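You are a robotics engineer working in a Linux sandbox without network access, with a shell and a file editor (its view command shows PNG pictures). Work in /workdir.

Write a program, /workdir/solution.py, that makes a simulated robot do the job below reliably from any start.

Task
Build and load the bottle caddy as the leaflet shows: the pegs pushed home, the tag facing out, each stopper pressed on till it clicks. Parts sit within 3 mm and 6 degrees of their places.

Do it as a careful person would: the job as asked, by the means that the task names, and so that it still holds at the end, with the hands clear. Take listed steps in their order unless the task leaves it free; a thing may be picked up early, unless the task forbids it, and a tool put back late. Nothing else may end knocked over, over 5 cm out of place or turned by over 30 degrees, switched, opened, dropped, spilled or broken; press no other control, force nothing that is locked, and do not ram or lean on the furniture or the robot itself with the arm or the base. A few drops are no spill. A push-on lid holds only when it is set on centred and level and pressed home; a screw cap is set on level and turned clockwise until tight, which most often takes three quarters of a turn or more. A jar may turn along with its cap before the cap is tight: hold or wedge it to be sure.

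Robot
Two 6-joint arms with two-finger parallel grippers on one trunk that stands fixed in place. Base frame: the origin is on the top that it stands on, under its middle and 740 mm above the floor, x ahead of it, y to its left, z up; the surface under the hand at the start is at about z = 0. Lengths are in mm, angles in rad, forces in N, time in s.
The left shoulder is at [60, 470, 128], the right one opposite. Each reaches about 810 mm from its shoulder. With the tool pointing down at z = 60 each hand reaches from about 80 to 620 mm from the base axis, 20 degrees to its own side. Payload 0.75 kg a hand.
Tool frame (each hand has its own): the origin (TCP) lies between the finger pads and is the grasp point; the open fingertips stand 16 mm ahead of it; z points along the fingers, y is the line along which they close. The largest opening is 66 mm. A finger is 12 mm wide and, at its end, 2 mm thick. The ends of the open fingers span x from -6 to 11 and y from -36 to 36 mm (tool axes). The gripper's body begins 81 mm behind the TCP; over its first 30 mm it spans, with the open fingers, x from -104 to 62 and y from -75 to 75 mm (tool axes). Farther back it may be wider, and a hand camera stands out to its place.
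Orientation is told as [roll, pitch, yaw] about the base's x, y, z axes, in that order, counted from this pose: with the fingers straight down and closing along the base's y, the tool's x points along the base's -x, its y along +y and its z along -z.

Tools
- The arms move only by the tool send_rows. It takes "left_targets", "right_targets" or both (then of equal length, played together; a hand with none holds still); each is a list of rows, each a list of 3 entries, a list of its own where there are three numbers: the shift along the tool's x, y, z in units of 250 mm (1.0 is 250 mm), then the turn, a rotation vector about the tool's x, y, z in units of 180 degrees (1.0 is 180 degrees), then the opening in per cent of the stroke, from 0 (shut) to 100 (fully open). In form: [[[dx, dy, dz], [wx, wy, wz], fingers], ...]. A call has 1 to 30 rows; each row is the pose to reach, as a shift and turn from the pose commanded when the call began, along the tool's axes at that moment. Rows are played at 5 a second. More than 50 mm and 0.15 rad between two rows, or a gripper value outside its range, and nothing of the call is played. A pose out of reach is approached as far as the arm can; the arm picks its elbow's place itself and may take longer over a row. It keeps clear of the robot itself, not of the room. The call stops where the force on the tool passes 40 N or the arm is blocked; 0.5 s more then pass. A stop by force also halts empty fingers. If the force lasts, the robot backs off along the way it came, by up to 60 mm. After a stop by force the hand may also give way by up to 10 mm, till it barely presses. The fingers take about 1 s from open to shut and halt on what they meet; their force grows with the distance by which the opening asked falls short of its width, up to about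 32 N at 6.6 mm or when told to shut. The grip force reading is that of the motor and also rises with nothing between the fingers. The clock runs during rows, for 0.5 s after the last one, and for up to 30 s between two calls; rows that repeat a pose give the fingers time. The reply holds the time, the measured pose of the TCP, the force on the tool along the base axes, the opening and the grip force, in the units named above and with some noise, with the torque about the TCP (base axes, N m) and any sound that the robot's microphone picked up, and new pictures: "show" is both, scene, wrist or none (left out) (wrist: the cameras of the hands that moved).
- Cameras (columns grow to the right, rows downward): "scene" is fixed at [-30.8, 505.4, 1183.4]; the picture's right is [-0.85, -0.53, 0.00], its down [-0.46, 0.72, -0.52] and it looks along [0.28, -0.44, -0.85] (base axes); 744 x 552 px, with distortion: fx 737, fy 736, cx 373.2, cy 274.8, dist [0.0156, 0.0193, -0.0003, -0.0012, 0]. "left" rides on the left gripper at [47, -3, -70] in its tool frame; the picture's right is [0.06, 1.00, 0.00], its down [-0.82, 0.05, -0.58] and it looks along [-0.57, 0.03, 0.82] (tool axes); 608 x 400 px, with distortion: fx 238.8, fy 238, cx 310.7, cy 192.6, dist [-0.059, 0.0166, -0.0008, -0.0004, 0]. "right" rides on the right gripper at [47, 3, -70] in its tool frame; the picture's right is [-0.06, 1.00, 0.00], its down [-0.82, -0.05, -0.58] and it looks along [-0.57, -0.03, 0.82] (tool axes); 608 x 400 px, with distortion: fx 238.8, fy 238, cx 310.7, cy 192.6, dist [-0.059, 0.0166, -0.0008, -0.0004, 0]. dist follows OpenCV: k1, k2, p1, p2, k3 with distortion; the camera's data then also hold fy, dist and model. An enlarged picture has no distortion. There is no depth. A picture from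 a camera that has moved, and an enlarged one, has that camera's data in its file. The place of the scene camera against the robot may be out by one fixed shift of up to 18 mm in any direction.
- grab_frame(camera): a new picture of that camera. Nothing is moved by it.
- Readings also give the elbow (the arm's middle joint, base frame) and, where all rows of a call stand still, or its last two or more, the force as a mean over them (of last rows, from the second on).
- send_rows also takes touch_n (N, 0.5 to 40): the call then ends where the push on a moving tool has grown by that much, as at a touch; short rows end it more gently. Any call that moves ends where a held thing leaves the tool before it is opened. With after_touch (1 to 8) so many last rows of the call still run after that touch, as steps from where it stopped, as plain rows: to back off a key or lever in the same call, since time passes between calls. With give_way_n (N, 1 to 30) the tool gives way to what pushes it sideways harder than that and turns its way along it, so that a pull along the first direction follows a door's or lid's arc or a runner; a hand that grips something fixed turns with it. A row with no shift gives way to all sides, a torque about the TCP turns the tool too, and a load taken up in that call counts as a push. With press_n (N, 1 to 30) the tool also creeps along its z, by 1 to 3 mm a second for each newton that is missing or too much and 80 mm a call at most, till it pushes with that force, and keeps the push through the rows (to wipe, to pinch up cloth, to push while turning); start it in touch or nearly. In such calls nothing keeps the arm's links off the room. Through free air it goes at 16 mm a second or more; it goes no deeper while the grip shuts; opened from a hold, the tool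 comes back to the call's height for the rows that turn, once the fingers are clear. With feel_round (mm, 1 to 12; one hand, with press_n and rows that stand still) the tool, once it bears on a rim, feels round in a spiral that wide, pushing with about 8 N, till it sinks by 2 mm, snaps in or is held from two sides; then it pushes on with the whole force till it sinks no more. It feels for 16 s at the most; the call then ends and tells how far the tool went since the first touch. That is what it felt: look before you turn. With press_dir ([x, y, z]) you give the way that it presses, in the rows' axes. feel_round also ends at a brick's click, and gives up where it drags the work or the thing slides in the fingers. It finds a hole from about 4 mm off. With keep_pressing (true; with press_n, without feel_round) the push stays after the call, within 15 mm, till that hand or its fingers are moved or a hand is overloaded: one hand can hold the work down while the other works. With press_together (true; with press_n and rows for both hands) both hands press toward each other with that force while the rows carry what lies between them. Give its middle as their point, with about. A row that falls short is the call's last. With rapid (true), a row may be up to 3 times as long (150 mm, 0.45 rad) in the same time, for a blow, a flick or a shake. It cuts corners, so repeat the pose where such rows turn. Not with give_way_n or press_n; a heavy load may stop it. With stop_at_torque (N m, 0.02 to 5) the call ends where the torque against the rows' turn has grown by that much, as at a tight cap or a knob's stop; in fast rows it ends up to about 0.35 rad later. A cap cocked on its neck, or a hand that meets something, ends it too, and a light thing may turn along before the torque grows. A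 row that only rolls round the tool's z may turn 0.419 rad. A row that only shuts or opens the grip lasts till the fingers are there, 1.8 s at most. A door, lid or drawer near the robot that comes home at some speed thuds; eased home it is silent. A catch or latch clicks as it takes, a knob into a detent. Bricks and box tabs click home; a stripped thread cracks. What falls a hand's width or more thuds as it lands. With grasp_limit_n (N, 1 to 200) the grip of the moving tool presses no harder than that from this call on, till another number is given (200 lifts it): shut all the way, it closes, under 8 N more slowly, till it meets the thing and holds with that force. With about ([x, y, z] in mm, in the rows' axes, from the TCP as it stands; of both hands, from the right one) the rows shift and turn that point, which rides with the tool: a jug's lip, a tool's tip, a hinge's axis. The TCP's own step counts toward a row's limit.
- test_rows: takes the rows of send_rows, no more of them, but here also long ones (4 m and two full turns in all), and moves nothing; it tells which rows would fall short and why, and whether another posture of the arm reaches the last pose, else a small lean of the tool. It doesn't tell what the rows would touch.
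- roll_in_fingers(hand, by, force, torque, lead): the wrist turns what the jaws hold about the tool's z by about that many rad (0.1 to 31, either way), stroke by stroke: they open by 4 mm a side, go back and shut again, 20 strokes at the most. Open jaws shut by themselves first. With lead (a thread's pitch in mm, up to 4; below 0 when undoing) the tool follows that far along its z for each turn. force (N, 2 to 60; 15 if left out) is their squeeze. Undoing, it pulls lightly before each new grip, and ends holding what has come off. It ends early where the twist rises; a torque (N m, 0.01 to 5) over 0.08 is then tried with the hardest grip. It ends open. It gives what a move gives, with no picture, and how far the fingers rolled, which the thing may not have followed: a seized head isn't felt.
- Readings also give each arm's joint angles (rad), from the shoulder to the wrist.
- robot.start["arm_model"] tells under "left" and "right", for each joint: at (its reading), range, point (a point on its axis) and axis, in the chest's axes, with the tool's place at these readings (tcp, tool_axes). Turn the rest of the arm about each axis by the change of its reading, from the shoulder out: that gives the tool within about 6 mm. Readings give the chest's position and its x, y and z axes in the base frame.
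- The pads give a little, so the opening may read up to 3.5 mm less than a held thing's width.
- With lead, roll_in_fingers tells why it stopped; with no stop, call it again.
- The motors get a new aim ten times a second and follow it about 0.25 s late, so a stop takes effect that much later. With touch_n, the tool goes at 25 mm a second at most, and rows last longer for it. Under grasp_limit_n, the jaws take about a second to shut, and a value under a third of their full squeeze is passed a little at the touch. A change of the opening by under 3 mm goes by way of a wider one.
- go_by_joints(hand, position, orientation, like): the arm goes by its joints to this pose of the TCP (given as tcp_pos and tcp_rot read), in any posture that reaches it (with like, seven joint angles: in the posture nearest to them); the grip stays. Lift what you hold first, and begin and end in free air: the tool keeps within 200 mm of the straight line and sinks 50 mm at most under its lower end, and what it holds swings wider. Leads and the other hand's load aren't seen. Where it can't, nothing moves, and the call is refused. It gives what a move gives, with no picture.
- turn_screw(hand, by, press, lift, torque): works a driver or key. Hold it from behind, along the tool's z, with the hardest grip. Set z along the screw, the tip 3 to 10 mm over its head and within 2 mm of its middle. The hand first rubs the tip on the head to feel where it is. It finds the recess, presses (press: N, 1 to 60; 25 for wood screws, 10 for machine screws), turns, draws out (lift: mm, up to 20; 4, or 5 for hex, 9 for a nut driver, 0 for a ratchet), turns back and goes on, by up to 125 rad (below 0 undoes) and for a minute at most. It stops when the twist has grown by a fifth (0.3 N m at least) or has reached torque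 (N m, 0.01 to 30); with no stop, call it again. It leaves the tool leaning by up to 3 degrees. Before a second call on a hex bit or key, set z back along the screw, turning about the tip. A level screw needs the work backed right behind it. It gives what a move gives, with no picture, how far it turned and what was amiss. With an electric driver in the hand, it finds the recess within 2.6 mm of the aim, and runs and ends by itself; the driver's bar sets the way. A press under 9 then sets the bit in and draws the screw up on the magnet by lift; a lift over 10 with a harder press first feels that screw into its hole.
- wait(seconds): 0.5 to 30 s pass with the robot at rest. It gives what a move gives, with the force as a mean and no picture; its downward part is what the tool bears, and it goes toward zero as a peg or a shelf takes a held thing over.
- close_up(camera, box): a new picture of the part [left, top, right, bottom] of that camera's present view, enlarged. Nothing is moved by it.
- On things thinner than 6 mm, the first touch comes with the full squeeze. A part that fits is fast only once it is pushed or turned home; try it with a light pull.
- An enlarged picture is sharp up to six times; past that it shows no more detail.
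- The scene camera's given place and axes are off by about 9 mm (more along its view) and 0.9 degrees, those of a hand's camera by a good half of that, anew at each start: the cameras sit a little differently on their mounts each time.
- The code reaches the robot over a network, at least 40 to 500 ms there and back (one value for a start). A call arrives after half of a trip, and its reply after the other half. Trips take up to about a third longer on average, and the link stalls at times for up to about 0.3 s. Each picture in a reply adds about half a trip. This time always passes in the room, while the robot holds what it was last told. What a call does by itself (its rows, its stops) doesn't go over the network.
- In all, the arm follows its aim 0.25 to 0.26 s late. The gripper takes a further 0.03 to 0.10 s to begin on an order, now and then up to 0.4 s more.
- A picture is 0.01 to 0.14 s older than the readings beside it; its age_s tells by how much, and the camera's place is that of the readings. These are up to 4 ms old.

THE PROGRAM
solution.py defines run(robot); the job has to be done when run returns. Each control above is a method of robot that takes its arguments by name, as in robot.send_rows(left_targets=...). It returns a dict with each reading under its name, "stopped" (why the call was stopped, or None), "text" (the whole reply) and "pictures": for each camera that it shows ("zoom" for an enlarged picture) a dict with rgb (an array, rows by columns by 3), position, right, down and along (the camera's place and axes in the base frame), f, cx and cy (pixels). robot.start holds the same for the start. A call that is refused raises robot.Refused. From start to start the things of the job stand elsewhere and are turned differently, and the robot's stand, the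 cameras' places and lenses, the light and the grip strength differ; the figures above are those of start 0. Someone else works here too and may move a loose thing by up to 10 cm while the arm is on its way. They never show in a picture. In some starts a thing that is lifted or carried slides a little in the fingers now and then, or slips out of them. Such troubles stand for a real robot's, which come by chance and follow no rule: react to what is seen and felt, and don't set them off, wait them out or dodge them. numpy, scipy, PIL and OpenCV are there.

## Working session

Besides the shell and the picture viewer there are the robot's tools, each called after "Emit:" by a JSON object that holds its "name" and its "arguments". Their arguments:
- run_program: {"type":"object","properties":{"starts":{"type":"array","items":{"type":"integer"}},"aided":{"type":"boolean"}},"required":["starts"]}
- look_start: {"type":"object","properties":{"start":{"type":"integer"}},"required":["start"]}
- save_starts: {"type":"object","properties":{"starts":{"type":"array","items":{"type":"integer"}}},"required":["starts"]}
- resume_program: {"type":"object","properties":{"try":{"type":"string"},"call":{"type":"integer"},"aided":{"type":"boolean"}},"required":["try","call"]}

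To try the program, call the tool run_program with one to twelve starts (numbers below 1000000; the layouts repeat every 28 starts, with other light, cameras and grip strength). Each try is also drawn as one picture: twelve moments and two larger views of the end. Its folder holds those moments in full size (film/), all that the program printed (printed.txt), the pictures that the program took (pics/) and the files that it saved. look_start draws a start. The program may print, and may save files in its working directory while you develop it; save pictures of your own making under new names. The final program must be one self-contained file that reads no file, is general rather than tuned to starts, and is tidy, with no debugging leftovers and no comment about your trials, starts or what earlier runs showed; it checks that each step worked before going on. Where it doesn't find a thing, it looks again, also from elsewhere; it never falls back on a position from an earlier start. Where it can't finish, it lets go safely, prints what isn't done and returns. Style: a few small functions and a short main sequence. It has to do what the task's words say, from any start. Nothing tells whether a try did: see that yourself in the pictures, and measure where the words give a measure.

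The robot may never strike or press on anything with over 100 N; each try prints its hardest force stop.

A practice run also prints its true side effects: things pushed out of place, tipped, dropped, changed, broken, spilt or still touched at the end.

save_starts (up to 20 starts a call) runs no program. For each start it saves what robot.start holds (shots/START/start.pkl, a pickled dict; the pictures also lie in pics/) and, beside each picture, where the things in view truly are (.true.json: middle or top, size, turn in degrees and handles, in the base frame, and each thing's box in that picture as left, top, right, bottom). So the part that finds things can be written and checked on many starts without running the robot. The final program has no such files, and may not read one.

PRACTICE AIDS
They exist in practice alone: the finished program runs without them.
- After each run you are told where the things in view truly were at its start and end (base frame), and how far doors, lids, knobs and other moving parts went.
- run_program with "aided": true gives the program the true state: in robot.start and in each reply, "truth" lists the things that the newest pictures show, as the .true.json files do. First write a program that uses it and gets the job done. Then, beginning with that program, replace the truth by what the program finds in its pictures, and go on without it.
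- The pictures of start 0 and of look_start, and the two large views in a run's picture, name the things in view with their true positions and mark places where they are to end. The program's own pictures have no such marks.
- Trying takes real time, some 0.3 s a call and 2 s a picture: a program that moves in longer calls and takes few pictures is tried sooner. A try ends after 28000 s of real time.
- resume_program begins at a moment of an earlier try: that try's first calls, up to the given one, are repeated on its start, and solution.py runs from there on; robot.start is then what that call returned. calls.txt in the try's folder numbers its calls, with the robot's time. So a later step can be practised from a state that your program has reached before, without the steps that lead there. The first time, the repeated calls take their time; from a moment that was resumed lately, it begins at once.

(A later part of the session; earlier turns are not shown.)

View /workdir/v/a.png

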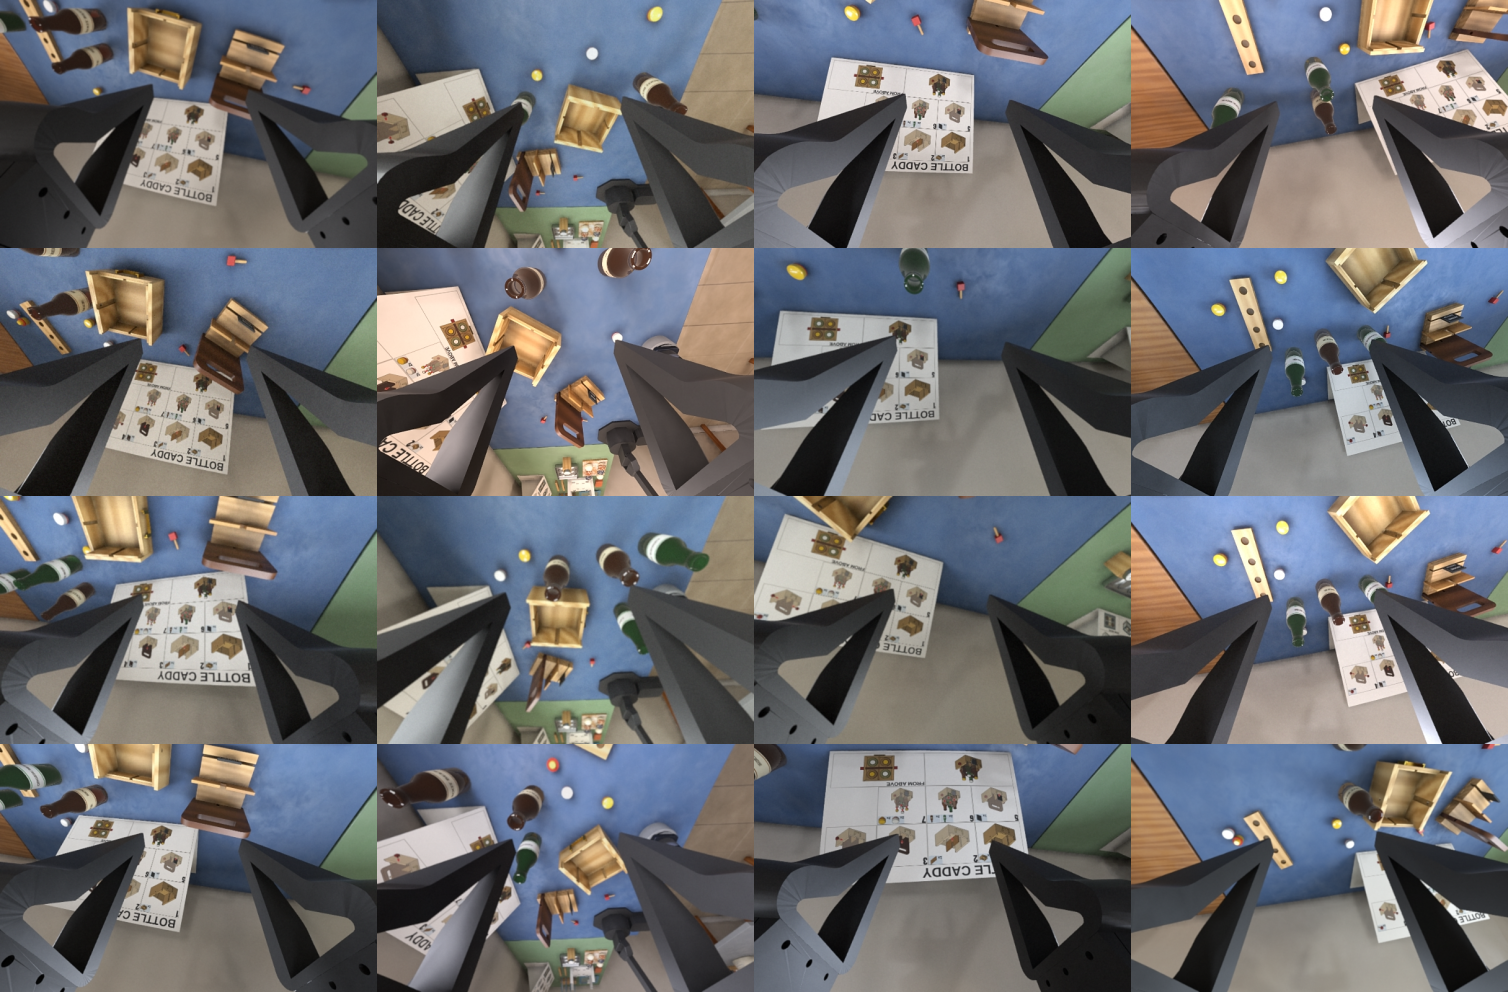

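```bash
cd /workdir && ls && wc -l src/*.py dev/*.py && cat src/a_geometry.py src/b_shapes.py
```

```text
__pycache__
brief.sh
build.sh
dev
mont.py
old
pics
runs
shots
solution.py
src
start0
v
  106 src/a_geometry.py
  167 src/b_shapes.py
  150 src/c_vision.py
   92 src/d_kinematics.py
   80 src/e_world.py
  302 src/f_arm.py
   71 src/g_look.py
  120 src/j_handle.py
  179 src/k_fit.py
  210 src/l_plan.py
  117 src/m_main.py
   83 dev/base.py
   18 dev/fake.py
   20 dev/m_all.py
   66 dev/m_common.py
   25 dev/m_div.py
   27 dev/m_gap.py
   33 dev/m_peg.py
    4 dev/sub.py
   17 dev/t1.py
   12 dev/t2.py
    6 dev/t3.py
 1905 total
import itertools
import re
from contextlib import contextmanager
from functools import partial

import cv2
import numpy as np
from scipy import ndimage
from scipy.spatial.transform import Rotation

cv2.setNumThreads(1)
DEG = np.pi / 180
DOWN = np.diag([-1.0, 1.0, -1.0, 1.0])
UP = np.array([0.0, 0.0, 1.0])
CHANCE = np.random.default_rng(0)
norm = np.linalg.norm


class Trouble(Exception):
    """A step did not work out."""


def cheapest(options):
    """Of tuples that begin with a cost, the one with the least."""
    return min(options, key=lambda option: option[0], default=(np.inf,))


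# ---------------------------------------------------------------- poses (4 x 4, mm)

def shift(x=0.0, y=0.0, z=0.0):
    pose = np.eye(4)
    pose[:3, 3] = x, y, z
    return pose


def turn(x=0.0, y=0.0, z=0.0):
    pose = np.eye(4)
    pose[:3, :3] = cv2.Rodrigues(np.array([x, y, z], float))[0]
    return pose


def inverse(pose):
    back = np.eye(4)
    back[:3, :3] = pose[:3, :3].T
    back[:3, 3] = -pose[:3, 3] @ pose[:3, :3]
    return back


def apply(pose, points):
    return np.asarray(points, float) @ pose[:3, :3].T + pose[:3, 3]


def from_twist(twist):
    return shift(*twist[:3]) @ turn(*twist[3:])


def to_twist(pose):
    return np.r_[pose[:3, 3], Rotation.from_matrix(pose[:3, :3]).as_rotvec()]


def adjoint(pose):
    """Carries a twist from the pose's own frame to the frame that it is given in."""
    spin = pose[:3, :3]
    return np.block([[spin, np.cross(pose[:3, 3], spin.T).T], [np.zeros((3, 3)), spin]])


def unit(vectors):
    return vectors / np.maximum(norm(vectors, axis=-1, keepdims=True), 1e-9)


def wrap(angle):
    return (angle + np.pi) % (2 * np.pi) - np.pi


def heading(vector):
    return np.arctan2(vector[1], vector[0])


def on_table(x, y, yaw=0.0, z=0.0):
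    return shift(x, y, z) @ turn(z=yaw)


def levelled(pose, z=0.0):
    return on_table(*pose[:2, 3], heading(pose[:3, 0]), z)


class Frame:
    """A pose, given in a parent frame or on the table."""

    def __init__(self, local, parent=None):
        self.local, self.parent = local, parent

    @property
    def pose(self):
        return self.local if self.parent is None else self.parent.pose @ self.local

    def effects(self):
        return adjoint(self.pose)

    def correct(self, error):
        self.local = self.local @ from_twist(error)

    def spread(self, doubt, axes=None):
        """Columns of own twists for a doubt in mm and degrees along the axes (level ones if left out)."""
        axes = shift(*self.pose[:3, 3]) if axes is None else axes
        return adjoint(inverse(self.pose) @ axes) * doubt * np.repeat([1, DEG], 3)


# ---------------------------------------------------------------- the kit's shapes

COLOURS = np.array([(80, 112, 165), (190, 155, 105), (150, 110, 25), (80, 45, 33), (42, 44, 50),
                    (175, 55, 60), (225, 185, 40), (215, 215, 220), (58, 36, 30), (28, 62, 36), (130, 100, 62)], float)
TABLE, WOOD, BRASS, WALNUT, SLATE, RED, YELLOW, WHITE, BROWN, GREEN, SHADED_WOOD = range(11)


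def block(xs, ys, zs, colour, mirror=""):
    """A box, with its mirror images in x and y where asked."""
    return [(np.sort([np.multiply(xs, sx), np.multiply(ys, sy), zs], axis=1).T, colour)
            for sx in ([1, -1] if "x" in mirror else [1])
            for sy in ([1, -1] if "y" in mirror else [1])]


class Shape:
    """Boxes and a profile of (radius, z, colour) turned about z, with points along its edges."""

    def __init__(self, blocks=(), profile=(), spacing=3.0, blind=None, rounded=False):
        self.boxes = np.array([box for box, _ in blocks], float).reshape(-1, 2, 3)
        self.box_colours = np.array([colour for _, colour in blocks], int)
        self.profile = np.array(profile, float).reshape(-1, 3)
        self.spacing = spacing
        points, along = self._box_edges()
        keep = np.ones(len(points), bool) if blind is None else ~blind(points)
        self.points, self.along = points[keep], along[keep]
        self.sharp = 0 if rounded else len(self.points)
        rims = [(s * r, s * r, z) for r, z, _ in self.profile for s in (1, -1)]
        corners = np.r_[self.boxes.reshape(-1, 3), np.reshape(rims, (-1, 3))]
        self.bounds = np.array([corners.min(0), corners.max(0)])

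    def _box_edges(self):
        points, along = [np.zeros((0, 3))], [np.zeros((0, 3))]
        for box, axis, i, j in itertools.product(self.boxes, range(3), (0, 1), (0, 1)):
            d, u, v = np.roll(np.eye(3), -axis, axis=0)
            length = (box[1] - box[0]) @ d
            count = max(1, round(length / self.spacing))
            line = box[0] * d + box[i] * u + box[j] * v + np.outer((np.arange(count) + 0.5) / count * length, d)
            probes = line[:, None, None] + 0.05 * np.array([u + v, u - v, v - u, -u - v])[:, None]
            filled = ((probes > self.boxes[:, 0]) & (probes < self.boxes[:, 1])).all(3).any(2).sum(1)
            points.append(line[filled % 2 == 1])
            along.append(np.tile(d, (len(points[-1]), 1)))
        return np.concatenate(points), np.concatenate(along)

    def edges(self, eye):
        """Edge points and directions, with the outline of the turned part as seen from eye."""
        points, along = [self.points], [self.along]
        facing, distance = heading(eye), norm(eye[:2]) + 1e-6
        for (r0, z0, _), (r1, z1, _) in zip(self.profile, self.profile[1:]):
            if r1 > 0:
                angle = np.arange(0, 2 * np.pi, self.spacing / r1)
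                points.append(np.c_[r1 * np.cos(angle), r1 * np.sin(angle), z1 + 0 * angle])
                along.append(np.c_[-np.sin(angle), np.cos(angle), 0 * angle])
            if abs(z1 - z0) < self.spacing:
                continue
            cosine = (r0 + (r1 - r0) / (z1 - z0) * (eye[2] - z0)) / distance
            for side in (1, -1) if abs(cosine) < 1 else ():
                spin = turn(z=facing + side * np.arccos(cosine))
                line = np.linspace(*apply(spin, [(r0, 0, z0), (r1, 0, z1)]), int(abs(z1 - z0) / self.spacing) + 2)
                points.append(line[1:-1])
                along.append(unit(line[2:] - line[1:-1]))
        return np.concatenate(points), np.concatenate(along)

    def cast(self, eye, rays):
        """How far along each ray the shape is met, and its colour there."""
        depth, colour = np.full(len(rays), np.inf), np.zeros(len(rays), int)
        near = np.flatnonzero(np.isfinite(cast_boxes(self.bounds[None], eye, rays)[:, 0]))
        if len(near):
            hits = np.c_[cast_boxes(self.boxes, eye, rays[near]), cast_profile(self.profile, eye, rays[near])]
            depth[near] = hits.min(1)
            colour[near] = np.r_[self.box_colours, self.profile[1:, 2]][hits.argmin(1)]
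            wooden = np.flatnonzero((colour == WOOD) & np.isfinite(depth))
            height = eye[2] + depth[wooden] * rays[wooden, 2]
            colour[wooden[(abs(height[:, None] - self.boxes[:, 1, 2]) > 1e-3).all(1)]] = SHADED_WOOD
        return depth, colour


class Drilled(Shape):
    """A shape with the dark peg holes in its end walls."""

    def edges(self, eye):
        points, along = super().edges(eye)
        sine, cosine = np.sin(np.arange(24) * np.pi / 12), np.cos(np.arange(24) * np.pi / 12)
        rim = np.c_[np.full(24, np.copysign(78, eye[0])), 3.7 * cosine, 68 + 3.7 * sine]
        return np.r_[points, rim], np.r_[along, np.c_[0 * sine, -sine, cosine]]

    def cast(self, eye, rays):
        depth, colour = super().cast(eye, rays)
        met = eye + np.minimum(depth, 1e6)[:, None] * rays
        return depth, np.where(np.hypot(met[:, 1], met[:, 2] - 68) < 3.7, WALNUT, colour)


def cast_boxes(boxes, eye, rays):
    slabs = (boxes - eye)[None] / np.where(rays == 0, 1e-12, rays)[:, None, None]
    enter, leave = slabs.min(2).max(2), slabs.max(2).min(2)
    return np.where((enter < leave) & (leave > 0), enter, np.inf)


def cast_profile(profile, eye, rays):
    (r0, z0), (r1, z1) = profile[:-1, :2].T, profile[1:, :2].T
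    z1 = np.where(z1 == z0, z0 + 0.02, z1)
    slope = (r1 - r0) / (z1 - z0)
    radius, grow = r0 + slope * (eye[2] - z0), slope * rays[:, 2:]
    a = (rays[:, :2] ** 2).sum(1)[:, None] - grow ** 2 + 1e-12
    b = (rays[:, :2] @ eye[:2])[:, None] - radius * grow
    square = b ** 2 - a * (eye[:2] @ eye[:2] - radius ** 2)
    roots = (np.multiply.outer([-1, 1], np.sqrt(np.maximum(square, 0))) - b) / a
    z = eye[2] + roots * rays[:, 2:]
    return np.where((square > 0) & (roots > 0) & ((z - z0) * (z - z1) <= 0), roots, np.inf).min(0)


class Thing(Frame):
    def __init__(self, name, shape, local, parent=None):
        super().__init__(local, parent)
        self.name, self.shape = name, shape

    @property
    def corners(self):
        return apply(self.pose, list(itertools.product(*self.shape.bounds.T)))

    @property
    def middle(self):
        return apply(self.pose, self.shape.bounds.mean(0))


def bottle_shape(glass):
    return Shape(profile=[(0, 0, glass), (26, 0, glass), (27.4, 2.5, glass), (27.5, 55, glass), (27.6, 95, WHITE),
                          (26.4, 101, glass), (23.8, 110, glass), (15.5, 126, glass), (12.1, 163, glass),
                          (13.3, 165, glass), (13.3, 177.8, glass), (0, 177.8, glass)])


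def stopper_shape(cap):
    return Shape(profile=[(0, 0, cap), (6, 0, cap), (8.4, 4, cap), (8.4, 10, cap), (13.5, 10, RED), (13.6, 13, RED),
                          (13.9, 25, cap), (12, 27.5, cap), (0, 28, cap)], spacing=1.5)


CADDY = Drilled(block((-78, 78), (-77, 77), (0, 8), WOOD)
                + block((69, 78), (-77, 77), (8, 85.8), WOOD, "x")
                + block((64.1, 69), (6.7, 71), (8, 85.8), WOOD, "xy")
                + block((-69, 69), (71, 77), (8, 59.7), WOOD, "y")
                + block((3.7, 64.1), (67.1, 71), (8, 59.7), WOOD, "xy")
                + block((25.8, 28.8), (-84.6, -77), (18, 46), BRASS, "x")
                + block((21.8, 25.8), (-84.6, -82.2), (18, 46), BRASS, "x")
                + block((-28.8, 28.8), (-84.6, -77), (15, 18), BRASS))
STAND = Shape(block((-60, 60), (-75, 75), (0, 8), WOOD)
              + [part for ys in ((-75, -57.7), (-52.3, -8.7), (-1.3, 43.3), (56.7, 75))
                 for part in block((-60, 60), ys, (8, 29.6), WOOD)])
DIVIDER = Shape(block((-70.3, 70.3), (-2.95, 2.95), (0, 33), WOOD)
                + block((6.9, 70.3), (-2.95, 2.95), (33, 66), WOOD, "x"), spacing=2)
HANDLE = Shape(block((3.7, 68.3), (-6, 6), (0, 34), WALNUT, "x") + block((-68.3, 68.3), (-6, 6), (34, 120), WALNUT)
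               + block((43, 68.3), (-6, 6), (120, 148), WALNUT, "x") + block((-60, 60), (-6, 6), (148, 168), WALNUT),
               spacing=2, blind=lambda p: ((abs(p[:, 0]) > 48) & (p[:, 2] > 147))
               | ((abs(abs(p[:, 0]) - 38) < 6) & (abs(p[:, 2] - 134) < 15)))
TAG = Shape(block((-24.9, 24.9), (-1.95, 1.95), (0, 62), SLATE), spacing=1.5)
PEG = Shape([part for half in 7.45 + 1.3 * np.eye(3) for part in block(*np.outer(half, (-1, 1)), RED)],
            [(3, 8.6, WOOD), (3, 32, WOOD), (1.8, 34, WOOD), (0, 34, WOOD)], spacing=1.2, rounded=True)
STRIP = Shape(block((-22, 22), (-100, 100), (0, 16), WOOD))
BOTTLES = {glass: bottle_shape(glass) for glass in (BROWN, GREEN)}
STOPPERS = {cap: stopper_shape(cap) for cap in (YELLOW, WHITE)}
LEAFLET = Shape(block((-210, 210), (0, 3), (0, 297), WHITE), spacing=8)
LEAFLET_LEAN = turn(x=-28 * DEG)
TOP = Thing("table", Shape(block((-2000, 2000), (-2000, 2000), (-500, 0), TABLE), spacing=4000), np.eye(4))
POST = Shape(profile=[(0, 0, SLATE), (46, 0, SLATE), (46, 60, SLATE), (35, 110, SLATE), (0, 110, SLATE)])
POLE = Shape(block((-18, 18), (-18, 18), (0, 900), SLATE), spacing=300)
FOOT = Shape(profile=[(0, 0, SLATE), (105, 0, SLATE), (105, 12, SLATE), (68, 13, SLATE), (62, 80, SLATE),
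                      (50, 170, SLATE), (0, 170, SLATE)])
```

```bash
cd /workdir && cat src/c_vision.py src/e_world.py
```

```text
# ---------------------------------------------------------------- fitting shapes to pictures

def tint(rgb):
    """Colour measures in which shading counts for little."""
    return np.log(rgb + 12.0) @ np.array([[0.12, 0.12, 0.12], [0.7, 0, -0.7], [0.5, -1.0, 0.5]]).T


class View:
    """An undistorted picture, the camera's pose and the part that the fingers leave free."""

    def __init__(self, picture, camera=None):
        self.rgb = np.ascontiguousarray(picture["rgb"], np.uint8)
        self.f, self.centre = picture["f"], np.array([picture["cx"], picture["cy"]], float)
        if picture.get("dist") is not None:
            lens, plain = (np.array([[self.f, 0, self.centre[0]], [0, fy, self.centre[1]], [0, 0, 1]])
                           for fy in (picture["fy"], self.f))
            maps = cv2.initUndistortRectifyMap(lens, np.array(picture["dist"], float), None, plain,
                                               self.rgb.shape[1::-1], cv2.CV_32FC1)
            self.rgb = cv2.remap(self.rgb, *maps, cv2.INTER_CUBIC, borderMode=cv2.BORDER_REPLICATE)
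        self.told = shift(*picture["position"])
        axes = np.array([picture["right"], picture["down"], picture["along"]], float)
        self.told[:3, :3] = Rotation.from_matrix(axes.T).as_matrix()
        self.camera, self.pose = camera, self.told
        self.soft = cv2.GaussianBlur(self.rgb.astype(np.float32), (0, 0), 0.7)
        self.free = np.zeros(self.rgb.shape[:2], np.uint8)
        self.free[3:-3, 3:-3] = 1

    def project(self, points):
        local = apply(inverse(self.pose), points)
        return self.centre + self.f * local[..., :2] / np.maximum(local[..., 2:], 1e-3)

    def rays(self, pixels):
        flat = (np.asarray(pixels, float) - self.centre) / self.f
        return np.concatenate([flat, np.ones_like(flat[..., :1])], -1) @ self.pose[:3, :3].T

    def at_height(self, pixels, z):
        rays = self.rays(pixels)
        return self.pose[:3, 3] + rays * (z - self.pose[2, 3]) / np.minimum(rays[..., 2:], -1e-6)

    def shows(self, pixels):
        column, row = np.clip(pixels, 0, np.array(self.free.shape[::-1]) - 1).astype(int).T
        return self.free[row, column].T > 0

    def sample(self, pixels):
        return cv2.remap(self.soft, pixels.astype(np.float32), None, cv2.INTER_LINEAR, borderMode=cv2.BORDER_REPLICATE)

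    def cast(self, pixels, things):
        """Depth and colour that the given things would show at these pixels."""
        rays = self.rays(pixels)
        depth, colour = np.full(len(rays), np.inf), np.full(len(rays), TABLE)
        for thing in things:
            far, paint = thing.shape.cast(apply(inverse(thing.pose), self.pose[:3, 3]), rays @ thing.pose[:3, :3])
            colour, depth = np.where(far < depth, paint, colour), np.minimum(far, depth)
        return depth, colour


def visible_edges(view, thing, others):
    """The thing's edge points in view: places, pixels, normals and the change of tint across each."""
    local, along = thing.shape.edges(apply(inverse(thing.pose), view.pose[:3, 3]))
    points, sharp = apply(thing.pose, local), np.arange(len(local)) < thing.shape.sharp
    pixels = view.project(points)
    depth = apply(inverse(view.pose), points)[:, 2]
    tangent = view.project(apply(thing.pose, local + along)) - pixels
    keep = np.flatnonzero(view.shows(pixels) & (depth > 15) & (norm(tangent, axis=1) * depth > 0.25 * view.f))
    things = [thing] + [other for other in others if other is not thing]
    keep = keep[view.cast(pixels[keep], things)[0] > depth[keep] - 0.3]
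    normals = unit(tangent[keep]) @ np.array([[0, 1], [-1, 0]])
    (far_a, colour_a), (far_b, colour_b) = (view.cast(pixels[keep] + side * normals, things) for side in (-0.5, 0.5))
    real = (colour_a != colour_b) | sharp[keep] | (np.maximum(far_a, far_b) > depth[keep] + 8)
    change = tint(COLOURS[colour_b]) - tint(COLOURS[colour_a])
    return points[keep][real], pixels[keep][real], normals[real], change[real]


def edge_candidates(view, pixels, normals, change, reach):
    """Along each normal, the offsets of the picture's likeliest edges and how well each suits."""
    steps = np.arange(-reach - 2, reach + 3)
    spots = pixels[:, None] + steps[:, None] * normals[:, None]
    line = view.sample(spots)
    slope = norm(line[:, 2:] - line[:, :-2], axis=2)
    before, here, after = slope[:, :-2], slope[:, 1:-1], slope[:, 2:]
    offsets = steps[2:-2] + np.clip((after - before) / (2 * np.maximum(2 * here - before - after, 1e-6)), -0.5, 0.5)
    tints = tint(line)
    seen = tints[:, 4:] - tints[:, :-4]
    size = norm(change, axis=1)[:, None]
    agree = np.einsum("nsk,nk->ns", seen, unit(change))
    coloured = np.clip(agree / (0.5 * size + 1e-6), 0, 1) * np.clip(agree / (norm(seen, axis=2) + 1e-6), 0, 1) ** 2
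    shaded = 0.5 * np.clip(abs(seen[..., 0]) / 0.05 - 0.25, 0, 1) / (1 + (norm(seen[..., 1:], axis=2) / 0.25) ** 4)
    plain = 0.25 * np.clip(norm(seen, axis=2) / 0.1 - 0.3, 0, 1) * (agree > -0.5 * norm(seen, axis=2))
    scores = np.max([coloured, plain, shaded * np.exp(-(size / 0.15) ** 2)], axis=0)
    scores *= (here >= before) * (here > after) * view.shows(spots[:, 2:-2])
    best = np.argsort(-scores, axis=1)[:, :4]
    return np.take_along_axis(offsets, best, 1), np.take_along_axis(scores, best, 1)


def edge_slopes(view, points, normals, pose):
    """How far each edge pixel moves along its normal with a twist of the pose."""
    local = apply(inverse(view.pose), points)
    pull = np.c_[normals, -(normals * local[:, :2]).sum(1) / local[:, 2]] * view.f / local[:, 2:]
    pull = pull @ view.pose[:3, :3].T @ pose[:3, :3]
    return np.c_[pull, np.cross(apply(inverse(pose), points), pull)]


def best_twist(slopes, offsets, scores, so_far, reach):
    """The twist, in units of its doubt, that brings most edges onto a candidate; each edge's support and miss."""
    spread = np.sqrt((slopes ** 2).mean(0)) + 1e-9
    twists = np.random.default_rng(0).normal(size=(24 if reach > 6 else 1, 6)) * np.minimum(1, reach / 3 / spread)
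    twists[0] = 0
    for blur in np.geomspace(max(reach / 3, 1), 0.7, 10):
        misses = offsets - (twists @ slopes.T)[..., None]
        likely = scores * np.exp(-0.5 * (misses / blur) ** 2)
        total = likely.sum(2) + 1e-9
        weight = total / (total + 0.15) / (2 * blur ** 2)
        normal = (slopes.T * weight[:, None]) @ slopes + np.eye(6)
        aims = (likely * offsets).sum(2) / total
        merit = np.log(total + 0.15).sum(1) - 2 * ((twists + so_far) ** 2).sum(1)
        order = np.argsort(-merit)[:max(1, int(0.8 * len(twists)))]
        twists = np.linalg.solve(normal, ((weight * aims) @ slopes - so_far)[..., None])[order, :, 0]
    return twists[0], total[order[0]], aims[order[0]] - slopes @ twists[0]


class Match:
    """Where a view shows a thing that lies within a spread of twists; share is how much of its outline was found."""

    def __init__(self, view, thing, others, spread, edges=visible_edges):
        self.share, self.count = 0.0, 0
        self.found = Thing(thing.name, thing.shape, thing.pose)
        others = [other for other in others if other is not thing]
        so_far, reach = np.zeros(6), None
        for last in (False, False, False, True):
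            points, pixels, normals, change = edges(view, self.found, others)
            if change.any(1).sum() < 8:
                return
            slopes = edge_slopes(view, points, normals, self.found.pose)
            reach = reach or int(np.clip(2.5 * norm(slopes @ spread) / len(slopes) ** 0.5 + 2, 4, 60))
            offsets, scores = edge_candidates(view, pixels, normals, change, reach)
            twist, support, misses = best_twist(slopes @ spread, offsets, scores, so_far, reach)
            so_far += twist
            self.found.correct(spread @ twist)
            if last or reach <= 3:
                break
            reach = max(3, reach // 4)
        self.share, self.count = float((support[change.any(1)] > 0.12).mean()), int(change.any(1).sum())
        self.surprise = norm(so_far)
        noise = 0.3 ** 2 + (0.15 * norm(slopes[:, :3], axis=1)) ** 2
        weights, glare = support / (support + 0.15) / noise / max(4, len(slopes) / 24), np.sign(change[:, 0])
        slopes_net = slopes - np.outer(glare, (weights * glare) @ slopes / (weights @ glare ** 2 + 0.6 / noise.mean()))
        self.weight = (slopes_net.T * weights) @ slopes
        self.pull = (slopes_net.T * weights) @ misses


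# ---------------------------------------------------------------- what is believed to be where

ADRIFT = (100, 100, 0.2, 0.1, 0.1, 40)
NUDGED = (4, 4, 0, 0, 0, 3)
SHOVED = (15, 15, 0, 0, 0, 10)


class World:
    """A Kalman filter over the poses of the things and the errors of arms and cameras."""

    def __init__(self):
        self.frames, self.cover = [], np.zeros((0, 0))
        self.things = [TOP, Thing("post", POST, np.eye(4)), Thing("pole", POLE, shift(z=60) @ turn(y=-18 * DEG)),
                       Thing("foot", FOOT, shift(60, 470)), Thing("foot", FOOT, shift(60, -470))]

    def all(self, *shapes):
        return [thing for thing in self.things if thing.shape in shapes]

    def slots(self, frame):
        if frame not in self.frames:
            self.frames.append(frame)
            self.cover = np.pad(self.cover, (0, 6))
        return slice(6 * self.frames.index(frame), 6 * self.frames.index(frame) + 6)

    def loosen(self, frame, doubt, axes=None, keep=1.0):
        """Keep a share of the frame's error and add a new doubt to it."""
        slots, spread = self.slots(frame), frame.spread(doubt, axes)
        self.cover[slots] *= keep
        self.cover[:, slots] *= keep
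        self.cover[slots, slots] += spread @ spread.T
        return frame

    def place(self, thing, local, doubt, parent=None, axes=None):
        """Begin afresh with a thing's pose."""
        thing.local, thing.parent = local, parent
        if thing not in self.things:
            self.things.append(thing)
        return self.loosen(thing, doubt, axes, keep=0)

    def sway(self, frame):
        """How the frame moves with each of the errors."""
        sway = np.zeros((6, len(self.cover))) if frame.parent is None else self.sway(frame.parent)
        if frame in self.frames:
            sway[:, self.slots(frame)] += frame.effects()
        return sway

    def seen_sway(self, view, thing):
        return adjoint(inverse(thing.pose)) @ (self.sway(thing) - self.sway(view.camera))

    def match(self, view, thing, doubt=0, axes=None, **options):
        sway, extra = self.seen_sway(view, thing), thing.spread(doubt, axes)
        scale = np.repeat([1, 50], 3)
        sizes, ways = np.linalg.eigh((2 * sway @ self.cover @ sway.T + extra @ extra.T) * np.outer(scale, scale))
        return Match(view, thing, self.things, ways * np.sqrt(sizes + 1e-3) / scale[:, None], **options)

    def learn(self, view, thing, match):
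        """Correct all poses by what a match shows."""
        sway = self.seen_sway(view, thing)
        gain = self.cover @ sway.T @ np.linalg.inv(np.eye(6) + match.weight @ sway @ self.cover @ sway.T)
        errors = gain @ (match.weight @ to_twist(inverse(thing.pose) @ match.found.pose) + match.pull)
        self.cover -= gain @ match.weight @ sway @ self.cover
        self.cover = (self.cover + self.cover.T) / 2
        for frame, error in zip(self.frames, errors.reshape(-1, 6)):
            frame.correct(error)
        view.pose = view.camera.pose

    def observe(self, view, thing, *doubts, axes=None):
        """Learn from a view of a thing that may have moved by one of the doubts; tells whether it was seen."""
        best = None
        for doubt in doubts or [0]:
            match = self.match(view, thing, doubt, axes)
            if match.count >= 14 and match.surprise < 4 and match.share > (best[0].share + 0.1 if best else 0.6):
                best = match, doubt
                if match.share > 0.86:
                    break
        if best:
            self.learn(view, self.loosen(thing, best[1], axes), best[0])
        return best is not None
```

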